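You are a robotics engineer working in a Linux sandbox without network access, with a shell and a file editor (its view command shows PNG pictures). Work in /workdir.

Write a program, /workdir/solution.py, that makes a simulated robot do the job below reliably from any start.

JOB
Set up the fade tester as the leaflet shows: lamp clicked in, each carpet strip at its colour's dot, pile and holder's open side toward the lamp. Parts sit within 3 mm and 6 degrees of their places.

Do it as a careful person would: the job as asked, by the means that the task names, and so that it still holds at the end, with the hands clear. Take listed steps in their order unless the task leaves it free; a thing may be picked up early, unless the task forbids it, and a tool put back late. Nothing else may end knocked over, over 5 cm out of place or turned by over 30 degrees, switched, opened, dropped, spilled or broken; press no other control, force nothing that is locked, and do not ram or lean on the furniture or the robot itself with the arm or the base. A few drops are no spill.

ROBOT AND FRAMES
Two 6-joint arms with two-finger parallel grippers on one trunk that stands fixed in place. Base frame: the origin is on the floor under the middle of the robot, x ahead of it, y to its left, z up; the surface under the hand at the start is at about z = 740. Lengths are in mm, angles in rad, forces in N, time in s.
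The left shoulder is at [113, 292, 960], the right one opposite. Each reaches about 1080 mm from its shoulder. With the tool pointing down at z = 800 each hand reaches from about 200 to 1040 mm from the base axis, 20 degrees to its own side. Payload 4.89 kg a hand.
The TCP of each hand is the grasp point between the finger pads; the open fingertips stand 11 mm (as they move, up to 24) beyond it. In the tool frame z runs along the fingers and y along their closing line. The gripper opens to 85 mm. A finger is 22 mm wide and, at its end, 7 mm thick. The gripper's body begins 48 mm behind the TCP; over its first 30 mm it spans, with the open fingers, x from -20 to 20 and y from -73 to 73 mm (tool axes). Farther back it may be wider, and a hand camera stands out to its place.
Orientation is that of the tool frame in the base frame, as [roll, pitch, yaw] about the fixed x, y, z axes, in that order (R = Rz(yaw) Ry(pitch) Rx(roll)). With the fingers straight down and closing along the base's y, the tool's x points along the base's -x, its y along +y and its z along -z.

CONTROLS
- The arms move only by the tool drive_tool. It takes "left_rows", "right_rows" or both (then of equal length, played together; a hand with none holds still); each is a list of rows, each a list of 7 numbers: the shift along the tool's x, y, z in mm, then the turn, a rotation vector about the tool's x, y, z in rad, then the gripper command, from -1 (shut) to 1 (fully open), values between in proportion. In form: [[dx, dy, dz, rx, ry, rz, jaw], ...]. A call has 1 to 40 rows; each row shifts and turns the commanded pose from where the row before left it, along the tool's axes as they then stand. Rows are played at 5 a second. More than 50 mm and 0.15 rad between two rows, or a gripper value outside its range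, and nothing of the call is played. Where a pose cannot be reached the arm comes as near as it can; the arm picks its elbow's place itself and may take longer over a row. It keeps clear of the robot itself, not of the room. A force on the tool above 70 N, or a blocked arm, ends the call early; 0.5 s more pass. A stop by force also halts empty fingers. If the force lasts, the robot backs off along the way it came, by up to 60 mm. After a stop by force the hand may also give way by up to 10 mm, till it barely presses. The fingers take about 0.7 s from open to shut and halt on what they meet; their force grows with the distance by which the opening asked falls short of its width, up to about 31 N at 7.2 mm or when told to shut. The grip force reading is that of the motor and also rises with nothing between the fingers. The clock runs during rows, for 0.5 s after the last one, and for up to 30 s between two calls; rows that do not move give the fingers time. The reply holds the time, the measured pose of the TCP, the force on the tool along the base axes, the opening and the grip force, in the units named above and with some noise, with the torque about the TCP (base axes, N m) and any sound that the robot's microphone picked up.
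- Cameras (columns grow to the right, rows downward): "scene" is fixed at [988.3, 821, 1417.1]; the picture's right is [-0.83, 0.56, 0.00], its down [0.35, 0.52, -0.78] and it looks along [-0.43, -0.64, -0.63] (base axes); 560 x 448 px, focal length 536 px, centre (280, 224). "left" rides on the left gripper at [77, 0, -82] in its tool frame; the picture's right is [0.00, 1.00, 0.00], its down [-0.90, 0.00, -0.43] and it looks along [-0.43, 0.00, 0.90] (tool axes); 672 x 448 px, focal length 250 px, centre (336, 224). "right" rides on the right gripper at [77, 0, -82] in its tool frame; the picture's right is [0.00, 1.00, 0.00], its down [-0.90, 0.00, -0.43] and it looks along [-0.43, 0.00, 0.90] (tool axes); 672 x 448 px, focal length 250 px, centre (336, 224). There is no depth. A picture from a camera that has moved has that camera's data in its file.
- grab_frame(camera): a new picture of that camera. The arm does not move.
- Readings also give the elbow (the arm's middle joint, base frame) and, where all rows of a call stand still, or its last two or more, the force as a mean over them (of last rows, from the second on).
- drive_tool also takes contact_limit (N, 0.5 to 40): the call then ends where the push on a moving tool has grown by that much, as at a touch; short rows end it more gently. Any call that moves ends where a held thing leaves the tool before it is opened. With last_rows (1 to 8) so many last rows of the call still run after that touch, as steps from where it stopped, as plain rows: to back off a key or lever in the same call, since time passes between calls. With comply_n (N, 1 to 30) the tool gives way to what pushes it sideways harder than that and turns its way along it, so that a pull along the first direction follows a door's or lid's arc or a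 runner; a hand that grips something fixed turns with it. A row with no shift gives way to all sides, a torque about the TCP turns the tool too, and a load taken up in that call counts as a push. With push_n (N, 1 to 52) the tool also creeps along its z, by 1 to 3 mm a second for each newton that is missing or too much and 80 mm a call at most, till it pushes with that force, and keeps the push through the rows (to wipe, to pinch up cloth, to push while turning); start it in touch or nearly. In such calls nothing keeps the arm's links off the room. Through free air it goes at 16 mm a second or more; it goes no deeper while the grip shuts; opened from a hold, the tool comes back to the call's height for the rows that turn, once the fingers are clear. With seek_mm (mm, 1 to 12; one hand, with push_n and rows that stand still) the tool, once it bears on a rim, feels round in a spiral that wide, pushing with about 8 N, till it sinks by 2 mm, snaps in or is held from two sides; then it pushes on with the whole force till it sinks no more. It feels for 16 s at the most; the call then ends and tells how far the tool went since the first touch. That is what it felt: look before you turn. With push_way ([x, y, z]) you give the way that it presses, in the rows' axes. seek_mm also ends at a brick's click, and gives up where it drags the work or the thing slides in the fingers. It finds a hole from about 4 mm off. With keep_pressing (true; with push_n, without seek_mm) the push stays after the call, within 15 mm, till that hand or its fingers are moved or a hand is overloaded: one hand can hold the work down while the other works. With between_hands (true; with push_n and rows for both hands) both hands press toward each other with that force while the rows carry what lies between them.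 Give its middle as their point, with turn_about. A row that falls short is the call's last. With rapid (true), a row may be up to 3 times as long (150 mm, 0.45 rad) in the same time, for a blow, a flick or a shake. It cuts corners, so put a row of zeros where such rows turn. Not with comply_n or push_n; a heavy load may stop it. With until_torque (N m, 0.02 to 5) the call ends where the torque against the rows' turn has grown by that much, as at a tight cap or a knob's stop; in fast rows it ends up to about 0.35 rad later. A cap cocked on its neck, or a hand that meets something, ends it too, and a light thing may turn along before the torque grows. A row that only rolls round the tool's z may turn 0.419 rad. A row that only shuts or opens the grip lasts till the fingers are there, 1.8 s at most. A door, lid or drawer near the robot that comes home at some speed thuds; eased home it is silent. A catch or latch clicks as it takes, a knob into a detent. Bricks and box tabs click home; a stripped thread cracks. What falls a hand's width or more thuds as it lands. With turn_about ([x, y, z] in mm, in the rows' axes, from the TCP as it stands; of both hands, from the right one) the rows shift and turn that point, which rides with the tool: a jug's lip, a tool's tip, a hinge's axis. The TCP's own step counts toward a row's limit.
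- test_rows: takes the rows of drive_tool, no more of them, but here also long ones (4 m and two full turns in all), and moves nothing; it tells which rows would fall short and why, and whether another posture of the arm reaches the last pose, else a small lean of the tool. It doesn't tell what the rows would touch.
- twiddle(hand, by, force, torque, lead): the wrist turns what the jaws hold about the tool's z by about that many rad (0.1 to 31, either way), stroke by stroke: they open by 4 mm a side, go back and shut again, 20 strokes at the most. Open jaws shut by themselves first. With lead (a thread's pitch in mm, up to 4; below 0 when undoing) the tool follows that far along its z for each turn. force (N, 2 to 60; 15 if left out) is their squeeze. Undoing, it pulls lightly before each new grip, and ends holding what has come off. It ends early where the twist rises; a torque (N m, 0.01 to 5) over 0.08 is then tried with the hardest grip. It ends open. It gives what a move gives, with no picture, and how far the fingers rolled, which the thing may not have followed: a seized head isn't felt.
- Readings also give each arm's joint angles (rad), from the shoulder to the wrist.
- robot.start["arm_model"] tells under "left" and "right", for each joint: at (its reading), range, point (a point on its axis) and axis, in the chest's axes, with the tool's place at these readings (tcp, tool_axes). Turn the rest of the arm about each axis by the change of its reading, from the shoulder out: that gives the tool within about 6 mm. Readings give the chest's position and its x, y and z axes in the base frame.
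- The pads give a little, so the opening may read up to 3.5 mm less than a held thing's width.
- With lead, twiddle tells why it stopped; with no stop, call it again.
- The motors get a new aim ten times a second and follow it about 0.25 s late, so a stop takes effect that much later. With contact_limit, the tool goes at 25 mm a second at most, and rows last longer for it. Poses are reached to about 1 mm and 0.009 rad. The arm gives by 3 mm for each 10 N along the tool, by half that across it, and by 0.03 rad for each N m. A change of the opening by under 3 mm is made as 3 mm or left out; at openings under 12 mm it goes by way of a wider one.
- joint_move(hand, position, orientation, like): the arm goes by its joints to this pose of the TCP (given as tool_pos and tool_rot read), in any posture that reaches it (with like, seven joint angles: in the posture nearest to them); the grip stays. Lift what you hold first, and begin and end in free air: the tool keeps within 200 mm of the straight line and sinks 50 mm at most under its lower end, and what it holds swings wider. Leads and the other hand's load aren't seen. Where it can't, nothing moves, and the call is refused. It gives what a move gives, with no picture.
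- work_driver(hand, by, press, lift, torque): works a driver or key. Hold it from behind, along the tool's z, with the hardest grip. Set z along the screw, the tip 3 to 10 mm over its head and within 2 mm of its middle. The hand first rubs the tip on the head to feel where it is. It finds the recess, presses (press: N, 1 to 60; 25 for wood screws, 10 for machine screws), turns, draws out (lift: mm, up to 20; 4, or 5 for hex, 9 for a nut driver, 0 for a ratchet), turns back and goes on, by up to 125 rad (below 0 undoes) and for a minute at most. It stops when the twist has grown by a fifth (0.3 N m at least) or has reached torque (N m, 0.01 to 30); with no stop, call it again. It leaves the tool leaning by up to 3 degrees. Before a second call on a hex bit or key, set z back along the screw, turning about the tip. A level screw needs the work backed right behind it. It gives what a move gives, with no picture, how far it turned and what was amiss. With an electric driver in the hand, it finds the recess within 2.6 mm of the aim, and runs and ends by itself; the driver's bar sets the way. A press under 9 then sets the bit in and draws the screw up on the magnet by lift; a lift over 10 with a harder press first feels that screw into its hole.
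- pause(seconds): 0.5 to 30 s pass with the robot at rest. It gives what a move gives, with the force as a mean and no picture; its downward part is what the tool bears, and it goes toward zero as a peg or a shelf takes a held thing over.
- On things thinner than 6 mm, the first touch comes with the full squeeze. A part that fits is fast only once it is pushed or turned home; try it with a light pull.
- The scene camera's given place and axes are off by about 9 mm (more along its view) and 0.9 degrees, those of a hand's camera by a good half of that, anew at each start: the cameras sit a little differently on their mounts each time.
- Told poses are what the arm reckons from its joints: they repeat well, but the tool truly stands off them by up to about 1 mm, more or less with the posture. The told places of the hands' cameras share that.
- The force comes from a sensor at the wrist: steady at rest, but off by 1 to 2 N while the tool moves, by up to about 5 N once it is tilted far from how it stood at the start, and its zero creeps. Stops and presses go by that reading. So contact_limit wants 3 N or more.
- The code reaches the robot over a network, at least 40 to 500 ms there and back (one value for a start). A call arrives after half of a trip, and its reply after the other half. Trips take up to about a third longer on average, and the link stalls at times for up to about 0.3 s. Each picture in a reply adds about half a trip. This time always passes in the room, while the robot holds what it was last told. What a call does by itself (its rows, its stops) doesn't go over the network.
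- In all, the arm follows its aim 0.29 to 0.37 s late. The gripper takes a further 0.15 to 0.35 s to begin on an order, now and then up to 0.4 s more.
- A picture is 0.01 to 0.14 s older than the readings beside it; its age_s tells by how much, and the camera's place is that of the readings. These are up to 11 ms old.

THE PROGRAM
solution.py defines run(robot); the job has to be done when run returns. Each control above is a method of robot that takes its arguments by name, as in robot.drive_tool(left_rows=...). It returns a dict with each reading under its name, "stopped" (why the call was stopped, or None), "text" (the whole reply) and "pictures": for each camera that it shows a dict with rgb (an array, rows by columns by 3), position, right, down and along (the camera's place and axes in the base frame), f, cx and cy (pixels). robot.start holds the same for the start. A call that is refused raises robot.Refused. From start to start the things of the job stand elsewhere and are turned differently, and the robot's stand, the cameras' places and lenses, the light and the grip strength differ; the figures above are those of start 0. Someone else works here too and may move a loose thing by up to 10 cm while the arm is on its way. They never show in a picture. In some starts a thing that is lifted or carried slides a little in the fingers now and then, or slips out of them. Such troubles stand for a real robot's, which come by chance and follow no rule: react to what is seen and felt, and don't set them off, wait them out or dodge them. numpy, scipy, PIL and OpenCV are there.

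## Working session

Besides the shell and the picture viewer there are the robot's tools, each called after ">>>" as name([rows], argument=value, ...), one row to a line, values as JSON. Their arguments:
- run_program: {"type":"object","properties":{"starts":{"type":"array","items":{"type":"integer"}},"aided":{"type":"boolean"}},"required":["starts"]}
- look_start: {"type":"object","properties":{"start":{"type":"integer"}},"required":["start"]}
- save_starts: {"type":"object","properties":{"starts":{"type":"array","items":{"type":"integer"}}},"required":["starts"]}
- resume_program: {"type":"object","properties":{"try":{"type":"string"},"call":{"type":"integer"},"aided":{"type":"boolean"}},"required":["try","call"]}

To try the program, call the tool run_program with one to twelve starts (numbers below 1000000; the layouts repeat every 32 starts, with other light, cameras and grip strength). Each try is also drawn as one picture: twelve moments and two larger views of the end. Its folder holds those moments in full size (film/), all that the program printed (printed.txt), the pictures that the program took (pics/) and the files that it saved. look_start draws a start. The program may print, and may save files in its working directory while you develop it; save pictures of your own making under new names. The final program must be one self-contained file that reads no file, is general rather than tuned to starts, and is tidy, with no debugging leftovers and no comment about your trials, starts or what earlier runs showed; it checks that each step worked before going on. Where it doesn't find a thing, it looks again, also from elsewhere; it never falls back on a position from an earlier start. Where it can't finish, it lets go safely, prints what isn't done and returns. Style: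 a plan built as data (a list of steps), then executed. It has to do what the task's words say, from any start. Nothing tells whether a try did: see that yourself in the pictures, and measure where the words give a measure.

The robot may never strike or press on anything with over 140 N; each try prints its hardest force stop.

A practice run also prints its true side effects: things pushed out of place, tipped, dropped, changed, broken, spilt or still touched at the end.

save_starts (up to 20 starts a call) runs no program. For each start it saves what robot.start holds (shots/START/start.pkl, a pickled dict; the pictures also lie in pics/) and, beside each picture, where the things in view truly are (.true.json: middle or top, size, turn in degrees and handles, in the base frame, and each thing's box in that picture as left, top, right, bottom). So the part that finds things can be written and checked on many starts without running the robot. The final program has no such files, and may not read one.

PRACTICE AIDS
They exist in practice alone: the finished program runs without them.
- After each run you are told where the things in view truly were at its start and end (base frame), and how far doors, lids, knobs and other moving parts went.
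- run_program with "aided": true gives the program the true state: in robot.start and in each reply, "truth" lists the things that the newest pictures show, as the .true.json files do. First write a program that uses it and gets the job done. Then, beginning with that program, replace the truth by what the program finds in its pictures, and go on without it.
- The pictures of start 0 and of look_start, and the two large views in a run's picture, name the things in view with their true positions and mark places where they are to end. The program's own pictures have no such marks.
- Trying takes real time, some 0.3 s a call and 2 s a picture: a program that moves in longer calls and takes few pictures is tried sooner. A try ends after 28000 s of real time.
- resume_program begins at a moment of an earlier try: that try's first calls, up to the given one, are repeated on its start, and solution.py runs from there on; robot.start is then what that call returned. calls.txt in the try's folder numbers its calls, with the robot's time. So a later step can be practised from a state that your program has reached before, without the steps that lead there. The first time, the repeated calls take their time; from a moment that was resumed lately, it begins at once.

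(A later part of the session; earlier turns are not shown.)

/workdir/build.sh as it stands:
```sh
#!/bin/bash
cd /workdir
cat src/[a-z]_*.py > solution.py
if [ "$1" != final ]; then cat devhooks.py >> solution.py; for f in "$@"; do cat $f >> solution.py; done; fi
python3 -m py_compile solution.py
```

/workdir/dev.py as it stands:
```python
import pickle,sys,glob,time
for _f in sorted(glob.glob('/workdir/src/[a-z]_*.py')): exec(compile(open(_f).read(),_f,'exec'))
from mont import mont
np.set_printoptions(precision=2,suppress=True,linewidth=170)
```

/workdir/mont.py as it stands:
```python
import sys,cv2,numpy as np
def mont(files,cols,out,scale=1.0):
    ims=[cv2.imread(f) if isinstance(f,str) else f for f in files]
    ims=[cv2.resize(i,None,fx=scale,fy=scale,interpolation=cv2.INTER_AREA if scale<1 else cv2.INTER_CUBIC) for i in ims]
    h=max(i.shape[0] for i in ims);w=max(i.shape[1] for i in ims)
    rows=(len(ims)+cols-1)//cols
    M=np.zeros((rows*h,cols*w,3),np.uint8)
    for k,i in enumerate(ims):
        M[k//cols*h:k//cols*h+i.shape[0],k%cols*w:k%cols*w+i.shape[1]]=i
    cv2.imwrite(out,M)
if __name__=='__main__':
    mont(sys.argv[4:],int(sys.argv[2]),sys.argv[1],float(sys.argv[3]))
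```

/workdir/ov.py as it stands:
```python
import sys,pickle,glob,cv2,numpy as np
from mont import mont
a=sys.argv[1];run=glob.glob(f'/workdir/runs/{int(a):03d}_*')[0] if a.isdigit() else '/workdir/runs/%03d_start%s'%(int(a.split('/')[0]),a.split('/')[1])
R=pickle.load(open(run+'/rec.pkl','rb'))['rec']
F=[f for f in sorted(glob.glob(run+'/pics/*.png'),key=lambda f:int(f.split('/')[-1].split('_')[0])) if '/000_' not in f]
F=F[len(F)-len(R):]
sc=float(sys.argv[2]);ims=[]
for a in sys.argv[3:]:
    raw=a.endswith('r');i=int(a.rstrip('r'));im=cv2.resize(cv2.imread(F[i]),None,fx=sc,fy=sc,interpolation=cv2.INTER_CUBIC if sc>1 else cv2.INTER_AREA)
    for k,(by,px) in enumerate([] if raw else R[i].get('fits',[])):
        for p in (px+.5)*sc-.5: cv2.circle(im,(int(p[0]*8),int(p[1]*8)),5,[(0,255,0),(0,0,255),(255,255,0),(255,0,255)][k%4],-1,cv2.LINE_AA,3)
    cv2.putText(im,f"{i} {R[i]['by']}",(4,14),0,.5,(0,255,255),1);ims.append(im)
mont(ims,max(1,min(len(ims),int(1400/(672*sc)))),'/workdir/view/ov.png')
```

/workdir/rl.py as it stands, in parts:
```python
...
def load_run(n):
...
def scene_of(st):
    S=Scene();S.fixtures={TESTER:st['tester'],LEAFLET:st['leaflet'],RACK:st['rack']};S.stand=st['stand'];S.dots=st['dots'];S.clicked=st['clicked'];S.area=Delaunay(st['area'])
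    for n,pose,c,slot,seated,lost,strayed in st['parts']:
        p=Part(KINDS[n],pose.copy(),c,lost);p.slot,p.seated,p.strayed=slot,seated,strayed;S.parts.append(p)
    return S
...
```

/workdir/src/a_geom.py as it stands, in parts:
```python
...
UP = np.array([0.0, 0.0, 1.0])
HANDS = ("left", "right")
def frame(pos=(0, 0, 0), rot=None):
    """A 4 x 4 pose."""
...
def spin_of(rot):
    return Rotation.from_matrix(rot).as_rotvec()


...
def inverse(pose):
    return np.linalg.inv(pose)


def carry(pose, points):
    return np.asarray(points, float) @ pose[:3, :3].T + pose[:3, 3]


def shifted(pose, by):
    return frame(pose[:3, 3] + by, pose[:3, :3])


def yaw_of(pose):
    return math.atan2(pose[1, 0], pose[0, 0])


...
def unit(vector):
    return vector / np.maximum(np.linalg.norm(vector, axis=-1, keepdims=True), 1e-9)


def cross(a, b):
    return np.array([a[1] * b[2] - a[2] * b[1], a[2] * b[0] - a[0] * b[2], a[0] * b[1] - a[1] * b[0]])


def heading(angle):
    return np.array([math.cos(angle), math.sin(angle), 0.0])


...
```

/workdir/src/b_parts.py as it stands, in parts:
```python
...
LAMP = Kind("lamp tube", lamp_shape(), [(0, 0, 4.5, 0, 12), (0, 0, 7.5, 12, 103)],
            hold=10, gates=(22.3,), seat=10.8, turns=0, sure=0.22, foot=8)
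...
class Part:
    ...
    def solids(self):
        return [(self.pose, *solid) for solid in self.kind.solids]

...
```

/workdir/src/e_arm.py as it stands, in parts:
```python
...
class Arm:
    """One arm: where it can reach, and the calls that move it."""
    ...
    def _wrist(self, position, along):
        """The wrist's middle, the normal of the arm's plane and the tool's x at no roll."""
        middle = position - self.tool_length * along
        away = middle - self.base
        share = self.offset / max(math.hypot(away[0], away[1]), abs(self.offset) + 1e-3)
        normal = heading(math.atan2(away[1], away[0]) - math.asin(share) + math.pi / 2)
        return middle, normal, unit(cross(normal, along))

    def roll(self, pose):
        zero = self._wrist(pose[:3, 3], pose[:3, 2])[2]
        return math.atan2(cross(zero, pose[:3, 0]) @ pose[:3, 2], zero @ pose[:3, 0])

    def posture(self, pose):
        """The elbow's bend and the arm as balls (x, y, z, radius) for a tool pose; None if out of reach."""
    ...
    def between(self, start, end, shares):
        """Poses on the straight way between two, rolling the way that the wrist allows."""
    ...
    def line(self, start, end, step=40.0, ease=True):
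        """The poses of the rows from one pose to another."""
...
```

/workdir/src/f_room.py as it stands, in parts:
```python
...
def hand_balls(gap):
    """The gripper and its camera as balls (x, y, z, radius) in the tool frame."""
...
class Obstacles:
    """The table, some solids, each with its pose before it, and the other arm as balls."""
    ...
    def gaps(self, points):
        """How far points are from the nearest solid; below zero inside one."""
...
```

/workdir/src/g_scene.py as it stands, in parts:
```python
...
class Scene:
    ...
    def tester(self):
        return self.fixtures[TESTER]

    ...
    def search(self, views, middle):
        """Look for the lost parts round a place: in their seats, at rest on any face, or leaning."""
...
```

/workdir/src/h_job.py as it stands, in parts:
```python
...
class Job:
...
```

```bash
cd /workdir && cat > x_tr.py <<'EOF'


def run(robot):
    job=Job(robot);rs=np.random.RandomState(1);out=[]
    def test(arm,goal):
        s=inverse(arm.aim)@goal
        return robot.test_rows(**{arm.hand+'_rows':[[*map(float,s[:3,3]),*map(float,spin_of(s[:3,:3])),1.0]]})
    arm=job.arms['right']
    g=frame((456.4,-197.4,763),Rotation.from_matrix(np.array([[.47,-.31,.82],[-.16,-.95,-.27],[.87,0,-.5]])).as_matrix())
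    for dz in (0,45):
        poses=arm.line(arm.aim,shifted(g,dz*UP),150)[:40];steps=[inverse(a)@b for a,b in zip([arm.aim]+poses,poses)]
        r=robot.test_rows(right_rows=[[*map(float,s[:3,3]),*map(float,spin_of(s[:3,:3])),1.0] for s in steps]);print(len(poses),{k:v for k,v in r.items() if k!='pictures'})
    t0=_tm.time()
    for i in range(260):
        arm=job.arms[HANDS[i%2]]
        while True:
            tilt=math.radians(rs.choice([0,20,35,45,55,62]));z=math.sin(tilt)*heading(rs.uniform(0,7))-math.cos(tilt)*UP
            x=unit(cross(z,rs.randn(3)));g=frame((rs.uniform(280,1050),rs.uniform(-450,450),rs.uniform(760,900)),np.column_stack([x,cross(z,x),z]))
            if arm.posture(g) and abs(g[2,1])<0.6 and (np.hypot(*(g[:2,3]-arm.base[:2]))<560 or rs.rand()<0.3):break
        poses=arm.between(arm.aim,shifted(g,120*UP),np.linspace(0,1,31)[1:])+arm.between(shifted(g,120*UP),g,[.25,.5,.75,1]);steps=[inverse(a)@b for a,b in zip([arm.aim]+poses,poses)]
        try:r=robot.test_rows(**{arm.hand+'_rows':[[*map(float,s[:3,3]),*map(float,spin_of(s[:3,:3])),1.0] for s in steps]})['text']
        except robot.Refused as e:r='REFUSED '+str(e)
        out.append((arm.hand,poses,r))
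    _pk.dump((out,{k:v for k,v in robot.start.items() if k!='pictures'}),open('tr.pkl','wb'));print(_tm.time()-t0)
EOF
./build.sh x_tr.py
```

```text
(no output)
```

>>> run_program(starts=[4], aided=true)

```text
start 4: the program ran to its end; ended at 33 s after 262 calls; force stops 0; side effects: none; picture: runs/014_start4/film.png
truly, at the start (base frame, mm): strip holder middle [792.0, 317.0, 773.0], turned 88.0 degrees; red fade strip middle [791.0, 160.0, 795.0], turned -137.0 degrees; black hood middle [418.0, 0.0, 754.0], turned -70.0 degrees; strip holder middle [847.0, 253.0, 773.0], turned -131.0 degrees; blue fade strip middle [711.0, 244.0, 795.0], turned -137.0 degrees; black hood middle [543.0, -259.0, 754.0], turned -67.0 degrees; strip holder middle [905.0, 338.0, 773.0], turned -73.0 degrees; green fade strip middle [831.0, 118.0, 795.0], turned -137.0 degrees; black hood middle [390.0, -84.0, 754.0], turned -162.0 degrees; strip holder middle [940.0, 240.0, 773.0], turned -128.0 degrees; yellow fade strip middle [751.0, 202.0, 795.0], turned -137.0 degrees; black hood middle [510.0, 144.0, 754.0], turned 130.0 degrees; amber filter sleeve middle [574.0, -139.0, 795.0], turned -153.0 degrees; clear filter sleeve middle [460.0, -103.0, 802.0], turned 49.0 degrees; lamp lid middle [455.0, 69.0, 756.0], turned 44.0 degrees; lamp tube middle [514.0, -21.0, 800.0], turned -140.0 degrees
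truly, at the end (base frame, mm): strip holder middle [792.0, 317.0, 773.0], turned 88.0 degrees; red fade strip middle [791.0, 160.0, 795.0], turned -137.0 degrees; black hood middle [418.0, 0.0, 754.0], turned -70.0 degrees; strip holder middle [847.0, 253.0, 773.0], turned -131.0 degrees; blue fade strip middle [711.0, 244.0, 795.0], turned -137.0 degrees; black hood middle [543.0, -259.0, 754.0], turned -67.0 degrees; strip holder middle [905.0, 338.0, 773.0], turned -73.0 degrees; green fade strip middle [831.0, 118.0, 795.0], turned -137.0 degrees; black hood middle [390.0, -84.0, 754.0], turned -162.0 degrees; strip holder middle [940.0, 240.0, 773.0], turned -128.0 degrees; yellow fade strip middle [751.0, 202.0, 795.0], turned -137.0 degrees; black hood middle [510.0, 144.0, 754.0], turned 130.0 degrees; amber filter sleeve middle [574.0, -139.0, 795.0], turned -153.0 degrees; clear filter sleeve middle [460.0, -103.0, 802.0], turned 49.0 degrees; lamp lid middle [455.0, 69.0, 756.0], turned 44.0 degrees; lamp tube middle [514.0, -21.0, 800.0], turned -140.0 degrees
00.0], 'size': [15.0, 15.0, 103.0], 'yaw': -140.0, 'tilt': 0, 'foot_top_z': [748.0, 851.0]}]}
35 {'stopped': None, 'text': 'every row is in reach', 'every row is in reach': '', 'truth': [{'name': 'strip holder', 'centre': [792.0, 317.0, 773.0], 'size': [46.0, 18.0, 66.0], 'yaw': 88.0, 'tilt': 0, 'foot_top_z': [740.0, 806.0]}, {'name': 'red fade strip', 'centre': [791.0, 160.0, 795.0], 'size': [39.0, 11.0, 95.0], 'yaw': -137.0, 'tilt': 0, 'foot_top_z': [748.0, 843.0]}, {'name': 'black hood', 'centre': [418.0, 0.0, 754.0], 'size': [46.0, 18.0, 29.0], 'yaw': -70.0, 'tilt': 0, 'foot_top_z': [740.0, 769.0]}, {'name': 'strip holder', 'centre': [847.0, 253.0, 773.0], 'size': [46.0, 18.0, 66.0], 'yaw': -131.0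, 'tilt': 0, 'foot_top_z': [740.0, 806.0]}, {'name': 'blue fade strip', 'centre': [711.0, 244.0, 795.0], 'size': [39.0, 11.0, 95.0], 'yaw': -137.0, 'tilt': 0, 'foot_top_z': [748.0, 843.0]}, {'name': 'black hood', 'centre': [543.0, -259.0, 754.0], 'size': [46.0, 18.0, 29.0], 'yaw': -67.0, 'tilt': 0, 'foot_top_z': [740.0, 769.0]}, {'name': 'strip holder', 'centre': [905.0, 338.0, 773.0], 'size': [46.0, 18.0, 66.0], 'yaw': -73.0, 'tilt': 0, 'foot_top_z': [740.0, 806.0]}, {'name': 'green fade strip', 'centre': [831.0, 118.0, 795.0], 'size': [39.0, 11.0, 95.0], 'yaw': -137.0, 'tilt': 0, 'foot_top_z': [748.0, 843.0]}, {'name': 'black hood', 'centre': [390.0, -84.0, 754.0], 'size': [46.0, 18.0, 29.0], 'yaw': -162.0, 'tilt': 0, 'foot_top_z': [740.0, 769.0]}, {'name': 'strip holder', 'centre': [940.0, 240.0, 773.0], 'size': [46.0, 18.0, 66.0], 'yaw': -128.0, 'tilt': 0, 'foot_top_z': [740.0, 806.0]}, {'name': 'yellow fade strip', 'centre': [751.0, 202.0, 795.0], 'size': [39.0, 11.0, 95.0], 'yaw': -137.0, 'tilt': 0, 'foot_top_z': [748.0, 843.0]}, {'name': 'black hood', 'centre': [510.0, 144.0, 754.0], 'size': [46.0, 18.0, 29.0], 'yaw': 130.0, 'tilt': 0, 'foot_top_z': [740.0, 769.0]}, {'name': 'amber filter sleeve', 'centre': [574.0, -139.0, 795.0], 'size': [27.0, 27.0, 110.0], 'yaw': -153.0, 'tilt': 0, 'foot_top_z': [740.0, 850.0]}, {'name': 'clear filter sleeve', 'centre': [460.0, -103.0, 802.0], 'size': [44.0, 44.0, 125.0], 'yaw': 49.0, 'tilt': 0, 'foot_top_z': [740.0, 865.0]}, {'name': 'lamp lid', 'centre': [455.0, 69.0, 756.0], 'size': [52.0, 52.0, 32.0], 'yaw': 44.0, 'tilt': 0, 'foot_top_z': [740.0, 772.0]}, {'name': 'lamp tube', 'centre': [514.0, -21.0, 800.0], 'size': [15.0, 15.0, 103.0], 'yaw': -140.0, 'tilt': 0, 'foot_top_z': [748.0, 851.0]}]}
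96.82378363609314
```

```bash
cd /workdir && head -1 runs/014_start4/printed.txt | sed "s/'truth.*//" | cut -c1-1200; cat > t23.py <<'EOF'
from dev import *
import types,re,collections
out,st=pickle.load(open('runs/014_start4/tr.pkl','rb'));rb=types.SimpleNamespace(start=st);A={h:Arm(rb,h,None) for h in HANDS}
print(collections.Counter(re.sub(r'[\d.]+','N',r)[:150] for _,_,r in out).most_common(12))
for h,poses,r in out:
    if 'every row is in reach' in r:continue
    g=poses[-1];a=A[h];P=a.posture(g)
    print(h[0],g[:3,3].round(),g[:3,2].round(2),'bend %.2f roll %.2f'%(P[0],a.roll(g)),'knuckle',P[1][2,:3].round(),'model-bad',[i+1 for i,p in enumerate(poses) if not a.posture(p)][:1],re.sub(r'\s+',' ',r)[:150])
EOF
python3 t23.py | cut -c1-290 | head -60
```

```text
35 {'stopped': None, 'text': "right hand would fall short: row 32, 33, 34, 35 (row 32: the arm would meet the robot's body; short by 5.0 mm and 0.035 rad; no clear posture reaches the last pose from here; it does with the tool turned by [-0.035, 0.209, -0.157] rad about the base axes)", 'right hand would fall short': "row 32, 33, 34, 35 (row 32: the arm would meet the robot's body; short by 5.0 mm and 0.035 rad; no clear posture reaches the last pose from here; it does with the tool turned by [-0.035, 0.209, -0.157] rad about the base axes)", 
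[('every row is in reach', 218), ('left hand would fall short: row N, N, N, N, N, N, N, N, N, N, N, N, N, N, N, N, N, N, N, N (row N: the arm would meet the other arm; short by N mm and', 5), ('left hand would fall short: row N, N, N, N, N, N, N, N, N, N, N, N, N, N, N (row N: the arm woul
l [ 645. -219.  773.] [ 0.79 -0.22 -0.57] bend 1.33 roll 2.39 knuckle [ 403. -114.  823.] model-bad [] left hand would fall short: row 23, 24, 25, 26, 27, 28, 29, 30 (row 23: the arm would meet the other arm; short by 13.0 mm and 0.07 rad; another postu
r [343. -24. 778.] [ 0.83  0.31 -0.47] bend 2.41 roll -2.90 knuckle [ 105. -147.  793.] model-bad [] right hand would fall short: row 33, 34 (row 33: the arm would meet the robot's body; short by 29.0 mm and 0.0 rad; another posture of the arm reaches
r [421. 404. 893.] [-0.2   0.54 -0.82] bend 1.05 roll 1.49 knuckle [ 400.  191. 1054.] model-bad [] right hand would fall short: row 27, 28, 29, 30, 33, 34 (row 27: the arm would meet the other arm; short by 15.0 mm and 0.017 rad; no clear posture re
l [488.  81. 813.] [-0.33  0.82 -0.47] bend 1.20 roll -2.95 knuckle [ 517.  -81. 1024.] model-bad [] left hand would fall short: row 19, 20, 21, 22, 23, 24, 25, 26, 27, 28, 29, 30, 31, 32, 33, 34 (row 19: the arm would meet the other arm; short by 7.0
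l [ 342. -375.  847.] [ 0.  0. -1.] bend 0.85 roll 1.29 knuckle [ 287. -274. 1089.] model-bad [] left hand would fall short: row 16, 17, 18, 19, 20, 21, 22, 23, 24, 25, 26, 27, 28, 29, 30, 31, 32, 33, 34 (row 16: the arm would meet the other arm; 
r [449. -64. 879.] [ 0.71 -0.52 -0.47] bend 2.09 roll 0.81 knuckle [205. -27. 983.] model-bad [] right hand would fall short: row 28, 29, 30 (row 28: the arm would meet the robot's body; short by 4.0 mm and 0.035 rad; no clear posture reaches the 
l [ 437. -390.  788.] [ 0.  0. -1.] bend 0.55 roll -2.03 knuckle [ 374. -294. 1030.] model-bad [] left hand would fall short: row 15, 16, 17, 18, 19, 20, 21, 22, 23, 24, 25, 26, 27, 28, 29, 30, 31, 32, 33, 34 (row 15: the arm would meet the other a
l [ 457. -129.  852.] [-0.27 -0.2  -0.94] bend 1.55 roll 2.53 knuckle [ 431.  -13. 1092.] model-bad [] left hand would fall short: row 25, 26, 27, 28, 29, 30, 31, 32, 33, 34 (row 25: the arm would meet the other arm; short by 13.0 mm and 0.087 rad; no c
l [ 543. -407.  782.] [-0.45 -0.55 -0.71] bend 0.38 roll 0.75 knuckle [ 565. -199.  949.] model-bad [] left hand would fall short: row 15, 16, 17, 18, 19, 20, 21, 22, 23, 24, 25, 26, 27, 28, 29, 30, 31, 32, 33, 34 (row 15: the arm would meet the other a
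r [720. 301. 858.] [ 0.87  0.16 -0.47] bend 0.79 roll -2.42 knuckle [467. 215. 875.] model-bad [] right hand would fall short: row 24, 25, 26, 27, 28, 29, 30, 31, 32, 33, 34 (row 24: the arm would meet the other arm; short by 12.0 mm and 0.087 rad;
r [430. 235. 781.] [-0.32 -0.48 -0.82] bend 0.38 roll -2.33 knuckle [ 448.  277. 1045.] model-bad [29] right hand would fall short: row 20, 21, 22, 23, 24, 25, 26, 27, 28, 29, 30, 31, 32, 33, 34 (row 20: the arm would meet the other arm; short by 6.0 mm
l [ 545. -122.  839.] [ 0.41 -0.4  -0.82] bend 1.85 roll -2.21 knuckle [369.  31. 972.] model-bad [] left hand would fall short: row 30 (row 30: the arm would meet the other arm; short by 5.0 mm and 0.017 rad; another posture of the arm reaches the la
l [ 498. -236.  876.] [-0.57  0.04 -0.82] bend 0.42 roll 2.74 knuckle [ 560. -180. 1130.] model-bad [29] left hand would fall short: row 18, 19, 20, 21, 22, 23, 24, 25, 26, 27, 28 (row 18: the arm would meet the other arm; short by 18.0 mm and 0.105 rad; 
l [410.  26. 871.] [-0.7   0.06 -0.71] bend 1.52 roll 2.18 knuckle [ 505.   49. 1121.] model-bad [] left hand would fall short: row 29, 30, 31, 32, 33, 34 (row 29: the arm would meet the other arm; short by 4.0 mm and 0.035 rad; another posture of th
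l [694. 208. 832.] [ 0.49  0.66 -0.57] bend 1.74 roll 2.17 knuckle [476.  93. 936.] model-bad [] left hand would fall short: row 30 (row 30: the arm would meet the other arm; short by 4.0 mm and 0.052 rad; another posture of the arm reaches the la
l [470. 264. 797.] [ 0.69 -0.44 -0.57] bend 2.76 roll 0.27 knuckle [221. 338. 861.] model-bad [28] left hand would fall short: row 29, 30, 31, 32, 33, 34 (row 29: the arm would meet the robot's body; short by 4.0 mm and 0.035 rad; no clear posture r
l [281. -45. 831.] [-0.39  0.59 -0.71] bend 1.45 roll 0.07 knuckle [ 324. -125. 1083.] model-bad [] left hand would fall short: row 21, 22, 23, 24, 25, 26, 27, 28, 29, 30, 31, 32, 33, 34 (row 21: the arm would meet the other arm; short by 4.0 mm and 
r [408. 350. 807.] [ 0.  0. -1.] bend 0.88 roll -1.06 knuckle [ 345.  254. 1049.] model-bad [] right hand would fall short: row 22, 23, 24, 25, 26, 27, 28, 29, 30 (row 22: the arm would meet the other arm; short by 4.0 mm and 0.017 rad; another 
l [634. 267. 799.] [ 0.27  0.84 -0.47] bend 1.80 roll -1.08 knuckle [463. 108. 930.] model-bad [] left hand would fall short: row 28, 29, 30 (row 28: the arm would meet the robot's body; short by 5.0 mm and 0.035 rad; no clear posture reaches the l
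l [ 436. -206.  794.] [ 0.  0. -1.] bend 1.41 roll -2.38 knuckle [ 359. -120. 1036.] model-bad [] left hand would fall short: row 20, 21, 22, 23, 24, 25, 26, 27, 28, 29, 30, 31, 32, 33, 34 (row 20: the arm would meet the other arm; short by 10.0 mm
l [ 625. -271.  807.] [ 0.76  0.3  -0.57] bend 0.83 roll 1.79 knuckle [ 377. -254.  907.] model-bad [] left hand would fall short: row 16, 17, 18, 19, 20, 21, 22, 23, 24, 25, 26, 27, 28, 29, 30, 31, 32, 33, 34 (row 16: the arm would meet the other arm; 
l [749. -43. 896.] [ 0.63  0.32 -0.71] bend 1.25 roll 2.81 knuckle [ 512.  -61. 1018.] model-bad [] left hand would fall short: row 22, 23, 24, 25, 26, 27, 28, 29, 30, 31, 32, 33, 34 (row 22: the arm would meet the other arm; short by 13.0 mm and 0.1
l [ 477. -218.  802.] [ 0.21  0.67 -0.71] bend 0.53 roll 0.96 knuckle [ 372. -300. 1034.] model-bad [] left hand would fall short: row 15, 16, 17, 18, 19, 20, 21, 22, 23, 24, 25, 26, 27, 28, 29, 30, 31, 32, 33, 34 (row 15: the arm would meet the other a
l [691. 172. 886.] [ 0.47  0.75 -0.47] bend 1.63 roll -1.84 knuckle [477.  44. 986.] model-bad [] left hand would fall short: row 25, 26, 27, 28, 29, 30, 31, 32, 33, 34 (row 25: the arm would meet the other arm; short by 4.0 mm and 0.035 rad; no cl
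l [ 703. -119.  850.] [ 0.21  0.53 -0.82] bend 0.50 roll 1.54 knuckle [ 565. -176. 1073.] model-bad [30] left hand would fall short: row 17, 18, 19, 20, 21, 22, 23, 24, 25, 26, 27, 28, 29, 30, 32, 33, 34 (row 17: the arm would meet the other arm; short by
l [ 388. -308.  777.] [ 0.78 -0.42 -0.47] bend 1.52 roll -1.08 knuckle [ 173. -148.  795.] model-bad [] left hand would fall short: row 33, 34 (row 33: the arm would meet the robot's body; short by 22.0 mm and 0.0 rad; no clear posture reaches the last p
l [ 390. -387.  871.] [ 0.  0. -1.] bend 0.63 roll 0.43 knuckle [ 331. -289. 1113.] model-bad [] left hand would fall short: row 15, 16, 17, 18, 19, 20, 21, 22, 23, 24, 25, 26, 27, 28, 29, 30, 31, 32, 33, 34 (row 15: the arm would meet the other a
r [604. 307. 766.] [ 0.57  0.06 -0.82] bend 0.98 roll 1.83 knuckle [401. 213. 913.] model-bad [] right hand would fall short: row 22, 23, 24, 25, 26, 27, 28, 29, 30 (row 22: the arm would meet the other arm; short by 7.0 mm and 0.017 rad; another 
l [ 639. -312.  842.] [-0.07 -0.57 -0.82] bend 0.90 roll -0.41 knuckle [ 566. -110. 1003.] model-bad [] left hand would fall short: row 20, 21, 22, 23, 24, 25, 26, 27, 28, 29, 30, 31, 32, 33, 34 (row 20: the arm would meet the other arm; short by 5.0 mm 
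l [758. 150. 877.] [ 0.64  0.52 -0.57] bend 1.58 roll 2.64 knuckle [516.  65. 954.] model-bad [] left hand would fall short: row 29, 30, 31, 32, 33, 34 (row 29: the arm would meet the other arm; short by 6.0 mm and 0.052 rad; another posture of th
l [481. 119. 859.] [ 0.04  0.88 -0.47] bend 1.55 roll 0.84 knuckle [ 412.  -46. 1059.] model-bad [] left hand would fall short: row 23, 24, 25, 26, 27, 28, 29, 30, 31, 32, 33, 34 (row 23: the arm would meet the other arm; short by 7.0 mm and 0.07 rad
r [285.  37. 825.] [ 0.47 -0.75 -0.47] bend 1.60 roll 2.27 knuckle [ 143.  147. 1024.] model-bad [] right hand would fall short: row 31, 32, 33, 34 (row 31: the arm would meet the other arm; short by 30.0 mm and 0.0 rad; no clear posture reaches the 
l [ 382. -344.  879.] [ 0.07 -0.33 -0.94] bend 1.30 roll -1.88 knuckle [ 303. -173. 1069.] model-bad [] left hand would fall short: row 20, 21, 22, 23, 24, 25, 26, 27, 28, 29, 30, 31, 32, 33, 34 (row 20: the arm would meet the other arm; short by 16.0 mm
l [ 545. -265.  885.] [ 0.  0. -1.] bend 0.83 roll 1.43 knuckle [ 464. -183. 1127.] model-bad [] left hand would fall short: row 17, 18, 19, 20, 21, 22, 23, 24, 25, 26, 27, 28, 29, 30, 32, 33, 34 (row 17: the arm would meet the other arm; short by
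l [ 527. -314.  770.] [ 0.  0. -1.] bend 0.74 roll -2.73 knuckle [ 451. -228. 1012.] model-bad [] left hand would fall short: row 15, 16, 17, 18, 19, 20, 21, 22, 23, 24, 25, 26, 27, 28, 29, 30, 31, 32, 33, 34 (row 15: the arm would meet the other a
l [ 470. -182.  862.] [ 0.29  0.5  -0.82] bend 1.07 roll -1.41 knuckle [ 338. -211. 1093.] model-bad [] left hand would fall short: row 17, 18, 19, 20, 21, 22, 23, 24, 25, 26, 27, 28, 29, 30, 31, 32, 33, 34 (row 17: the arm would meet the other arm; shor
l [780. -95. 821.] [ 0.2   0.27 -0.94] bend 0.59 roll 2.37 knuckle [ 634. -100. 1045.] model-bad [] left hand would fall short: row 24, 25, 26, 27, 28, 29, 31, 32, 33, 34 (row 24: the arm would meet the other arm; short by 14.0 mm and 0.087 rad; anot
l [818. 383. 774.] [-0.56 -0.14 -0.82] bend 0.36 roll -0.10 knuckle [ 859.  402. 1038.] model-bad [30] left hand would fall short: row 30 (row 30: joint 3 at its end (1 is at the shoulder); short by 5.0 mm and 0.017 rad; another posture of the arm reach
r [662. 167. 804.] [-0.34 -0.04 -0.94] bend 0.26 roll 0.34 knuckle [ 652.  119. 1067.] model-bad [28] right hand would fall short: row 29, 30 (row 29: joint 3 at its end (1 is at the shoulder); short by 7.0 mm and 0.017 rad; another posture of the arm 
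l [429. 104. 787.] [-0.46  0.34 -0.82] bend 1.72 roll 0.45 knuckle [ 457.   65. 1051.] model-bad [] left hand would fall short: row 29, 30, 31, 32, 33, 34 (row 29: the arm would meet the other arm; short by 9.0 mm and 0.035 rad; another posture of th
r [372. 216. 868.] [-0.21 -0.53 -0.82] bend 0.68 roll -1.44 knuckle [ 369.  266. 1131.] model-bad [] right hand would fall short: row 21, 22, 23, 24, 25, 26, 27, 28, 29, 30, 34 (row 21: the arm would meet the other arm; short by 10.0 mm and 0.07 rad; 
l [ 768. -259.  795.] [ 0.57  0.03 -0.82] bend 0.49 roll -2.56 knuckle [ 553. -198.  942.] model-bad [] left hand would fall short: row 16, 17, 18, 19, 20, 21, 22, 23, 24, 25, 26, 27, 28, 29, 30 (row 16: the arm would meet the other arm; short by 17.0 mm
```

```bash
cd /workdir && cat > t24.py <<'EOF'
from dev import *
import types,re,collections
out,st=pickle.load(open('runs/014_start4/tr.pkl','rb'));rb=types.SimpleNamespace(start=st);A={h:Arm(rb,h,None) for h in HANDS}
print({h:a.base for h,a in A.items()},st['chest position'])
def balls(a,g):
    P=a.posture(g)
    if not P:return None
    b=hand_balls(85);return np.vstack([np.column_stack([carry(g,b[:,:3]),b[:,3]]),P[1]])
O=Obstacles([(frame(),75,520,0,0,900),(frame(),0,0,60,0,1700)])
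ok=[]
for h,poses,r in out:
    a=A[h];m=re.search(r'\(row (\d+): ([^;]*);',r)
    if m and 'body' in m[2]:
        g=poses[int(m[1])-1];B=balls(a,g)
        if B is None:print('unreach');continue
        d=O.gaps(B[:,:3])-B[:,3];i=d.argmin();fore=B[-8:-1];hand=B[:-12];dd=(np.linalg.norm(hand[:,None,:3]-fore[:,:3],axis=2)-hand[:,None,3]-fore[:,3])
        print(h,'gap %.0f'%d[i],B[i].round(),i-len(B),'self %.0f'%dd.min(),g[:3,2].round(2),'roll %.2f'%a.roll(g),'n.z %.2f'%(a._wrist(g[:3,3],g[:3,2])[1]@g[:3,2]))
    n=int(m[1])-1 if m else len(poses)
    for g in poses[max(0,n-8):n]:
        B=balls(a,g)
        if B is not None:
            d=O.gaps(B[:,:3])-B[:,3];fore=B[-8:-1];hand=B[:-12];dd=(np.linalg.norm(hand[:,None,:3]-fore[:,:3],axis=2)-hand[:,None,3]-fore[:,3]);ok.append((d.min(),*B[d.argmin()],dd.min()))
ok=np.array(ok);print(ok[ok[:,0].argsort()][:14].round());print(np.sort(ok[:,-1])[:20].round())
a=A['right'];g=frame((456.4,-197.4,802),Rotation.from_matrix(np.array([[.47,-.31,.82],[-.16,-.95,-.27],[.87,0,-.5]])).as_matrix());B=balls(a,g);d=O.gaps(B[:,:3])-B[:,3];print(d.min(),B[d.argmin()],B[-12:].round())
EOF
python3 t24.py
```

```text
{'left': array([ 60. , 420. , 960.1]), 'right': array([  60. , -420. ,  960.1])} [0.0, -0.0, 960.1]
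right gap -20 [ 105. -147.  823.   50.] -10 self 44 [ 0.83  0.31 -0.47] roll -2.90 n.z -0.46
right gap 108 [ 215.  -30. 1116.   50.] -10 self 10 [ 0.69 -0.5  -0.52] roll 0.78 n.z -0.85
unreach
left gap 168 [ 204.  218. 1330.   70.] -1 self 8 [ 0.26  0.81 -0.52] roll -1.01 n.z 0.85
left gap -34 [  92.   29. 1172.   70.] -1 self 48 [ 0.78 -0.42 -0.47] roll -1.08 n.z 0.53
[[ -34.   86.   42. 1194.   70.   48.]
 [ -33.   80.   54. 1214.   70.   48.]
 [ -29.   74.   68. 1233.   70.   48.]
 [ -24.   99.  -37. 1185.   70.   19.]
 [ -23.  101.  -32. 1176.   70.   19.]
 [ -22.  104.  -27. 1165.   70.   19.]
 [ -21.  107.  -21. 1153.   70.   19.]
 [ -20.  105. -147.  883.   50.   51.]
 [ -20.  105. -147.  853.   50.   47.]
 [ -19.   98.   51. 1207.   70.   48.]
 [ -19.  110.  -15. 1139.   70.   19.]
 [ -19.  100.  -47. 1201.   70.   18.]
 [ -19.   93.   61. 1222.   70.   48.]
 [ -19.   77.   81. 1249.   70.   49.]]
[-32. -32. -32. -32. -32. -28. -24. -22. -20. -19. -17. -14. -14. -14. -14. -14. -13. -13. -13. -13.]
66.82496467953945 [ 191.82 -174.47  837.79   50.  ] [[ 245. -128.  930.   50.]
 [ 229. -150.  886.   44.]
 [ 192. -174.  838.   50.]
 [ 237. -225.  849.   44.]
 [ 273. -281.  849.   60.]
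 [ 282. -276.  907.   48.]
 [ 291. -270.  965.   48.]
 [ 300. -264. 1022.   48.]
 [ 309. -258. 1080.   50.]
 [ 320. -251. 1157.   56.]
 [ 332. -243. 1235.   70.]
 [ 259. -131. 1235.   70.]]
```

View /workdir/runs/012_start7/film/11_793s.png

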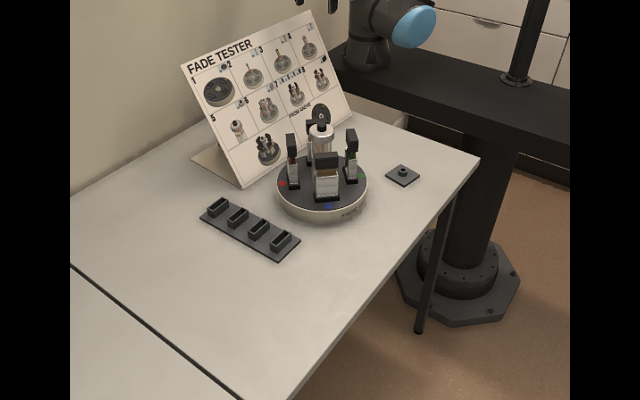

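```bash
cd /workdir && python3 ov.py 13/3 1.0 17r 21 && cat > t25.py <<'EOF'
from rl import *
D,R,view=load_run('13/3');r=R[21];S=scene_of(R[22]['state']);p=[p for p in S.parts if p.kind is LAMP][0]
t=r['tool'].copy();t[:3,3]=(752,-44.09,814.44);print(t,S.tester[:3,3],yaw_of(S.tester))
b=hand_balls(26);P=carry(t,b[:,:3]);g=Obstacles(S.solids(p)).gaps(P)-b[:,3]
for i in g.argsort()[:5]:print(g[i].round(1),b[i],carry(inverse(S.tester),P[i]))
print(carry(inverse(S.tester)@p.pose,[(0,0,0),(0,0,103)]),carry(inverse(t)@p.pose,[(0,0,93),(0,0,103)]))
EOF
python3 t25.py
```

```text
[[ -0.84   0.24  -0.49 752.  ]
 [  0.21   0.97   0.12 -44.09]
 [  0.5   -0.    -0.87 814.44]
 [  0.     0.     0.     1.  ]] [703.29   4.29 783.7 ] -1.8638033851065424e-05
1.5 [-7.   16.5  20.03  4.  ] [ 48.79 -31.42   9.88]
1.5 [  7.   -16.5   20.03   4.  ] [ 29.16 -60.59  16.9 ]
3.5 [-7.   16.5  12.03  4.  ] [ 52.68 -32.37  16.81]
4.6 [  0.   -16.5   20.03   4.  ] [ 35.05 -62.03  13.4 ]
5.3 [ 0.   16.5  20.03  4.  ] [ 42.9  -29.98  13.38]
[[-48.85 -24.27   6.69]
 [ 51.04 -49.39   6.69]] [[ -5.54  -0.36  24.57]
 [-14.2   -0.42  19.57]]
```

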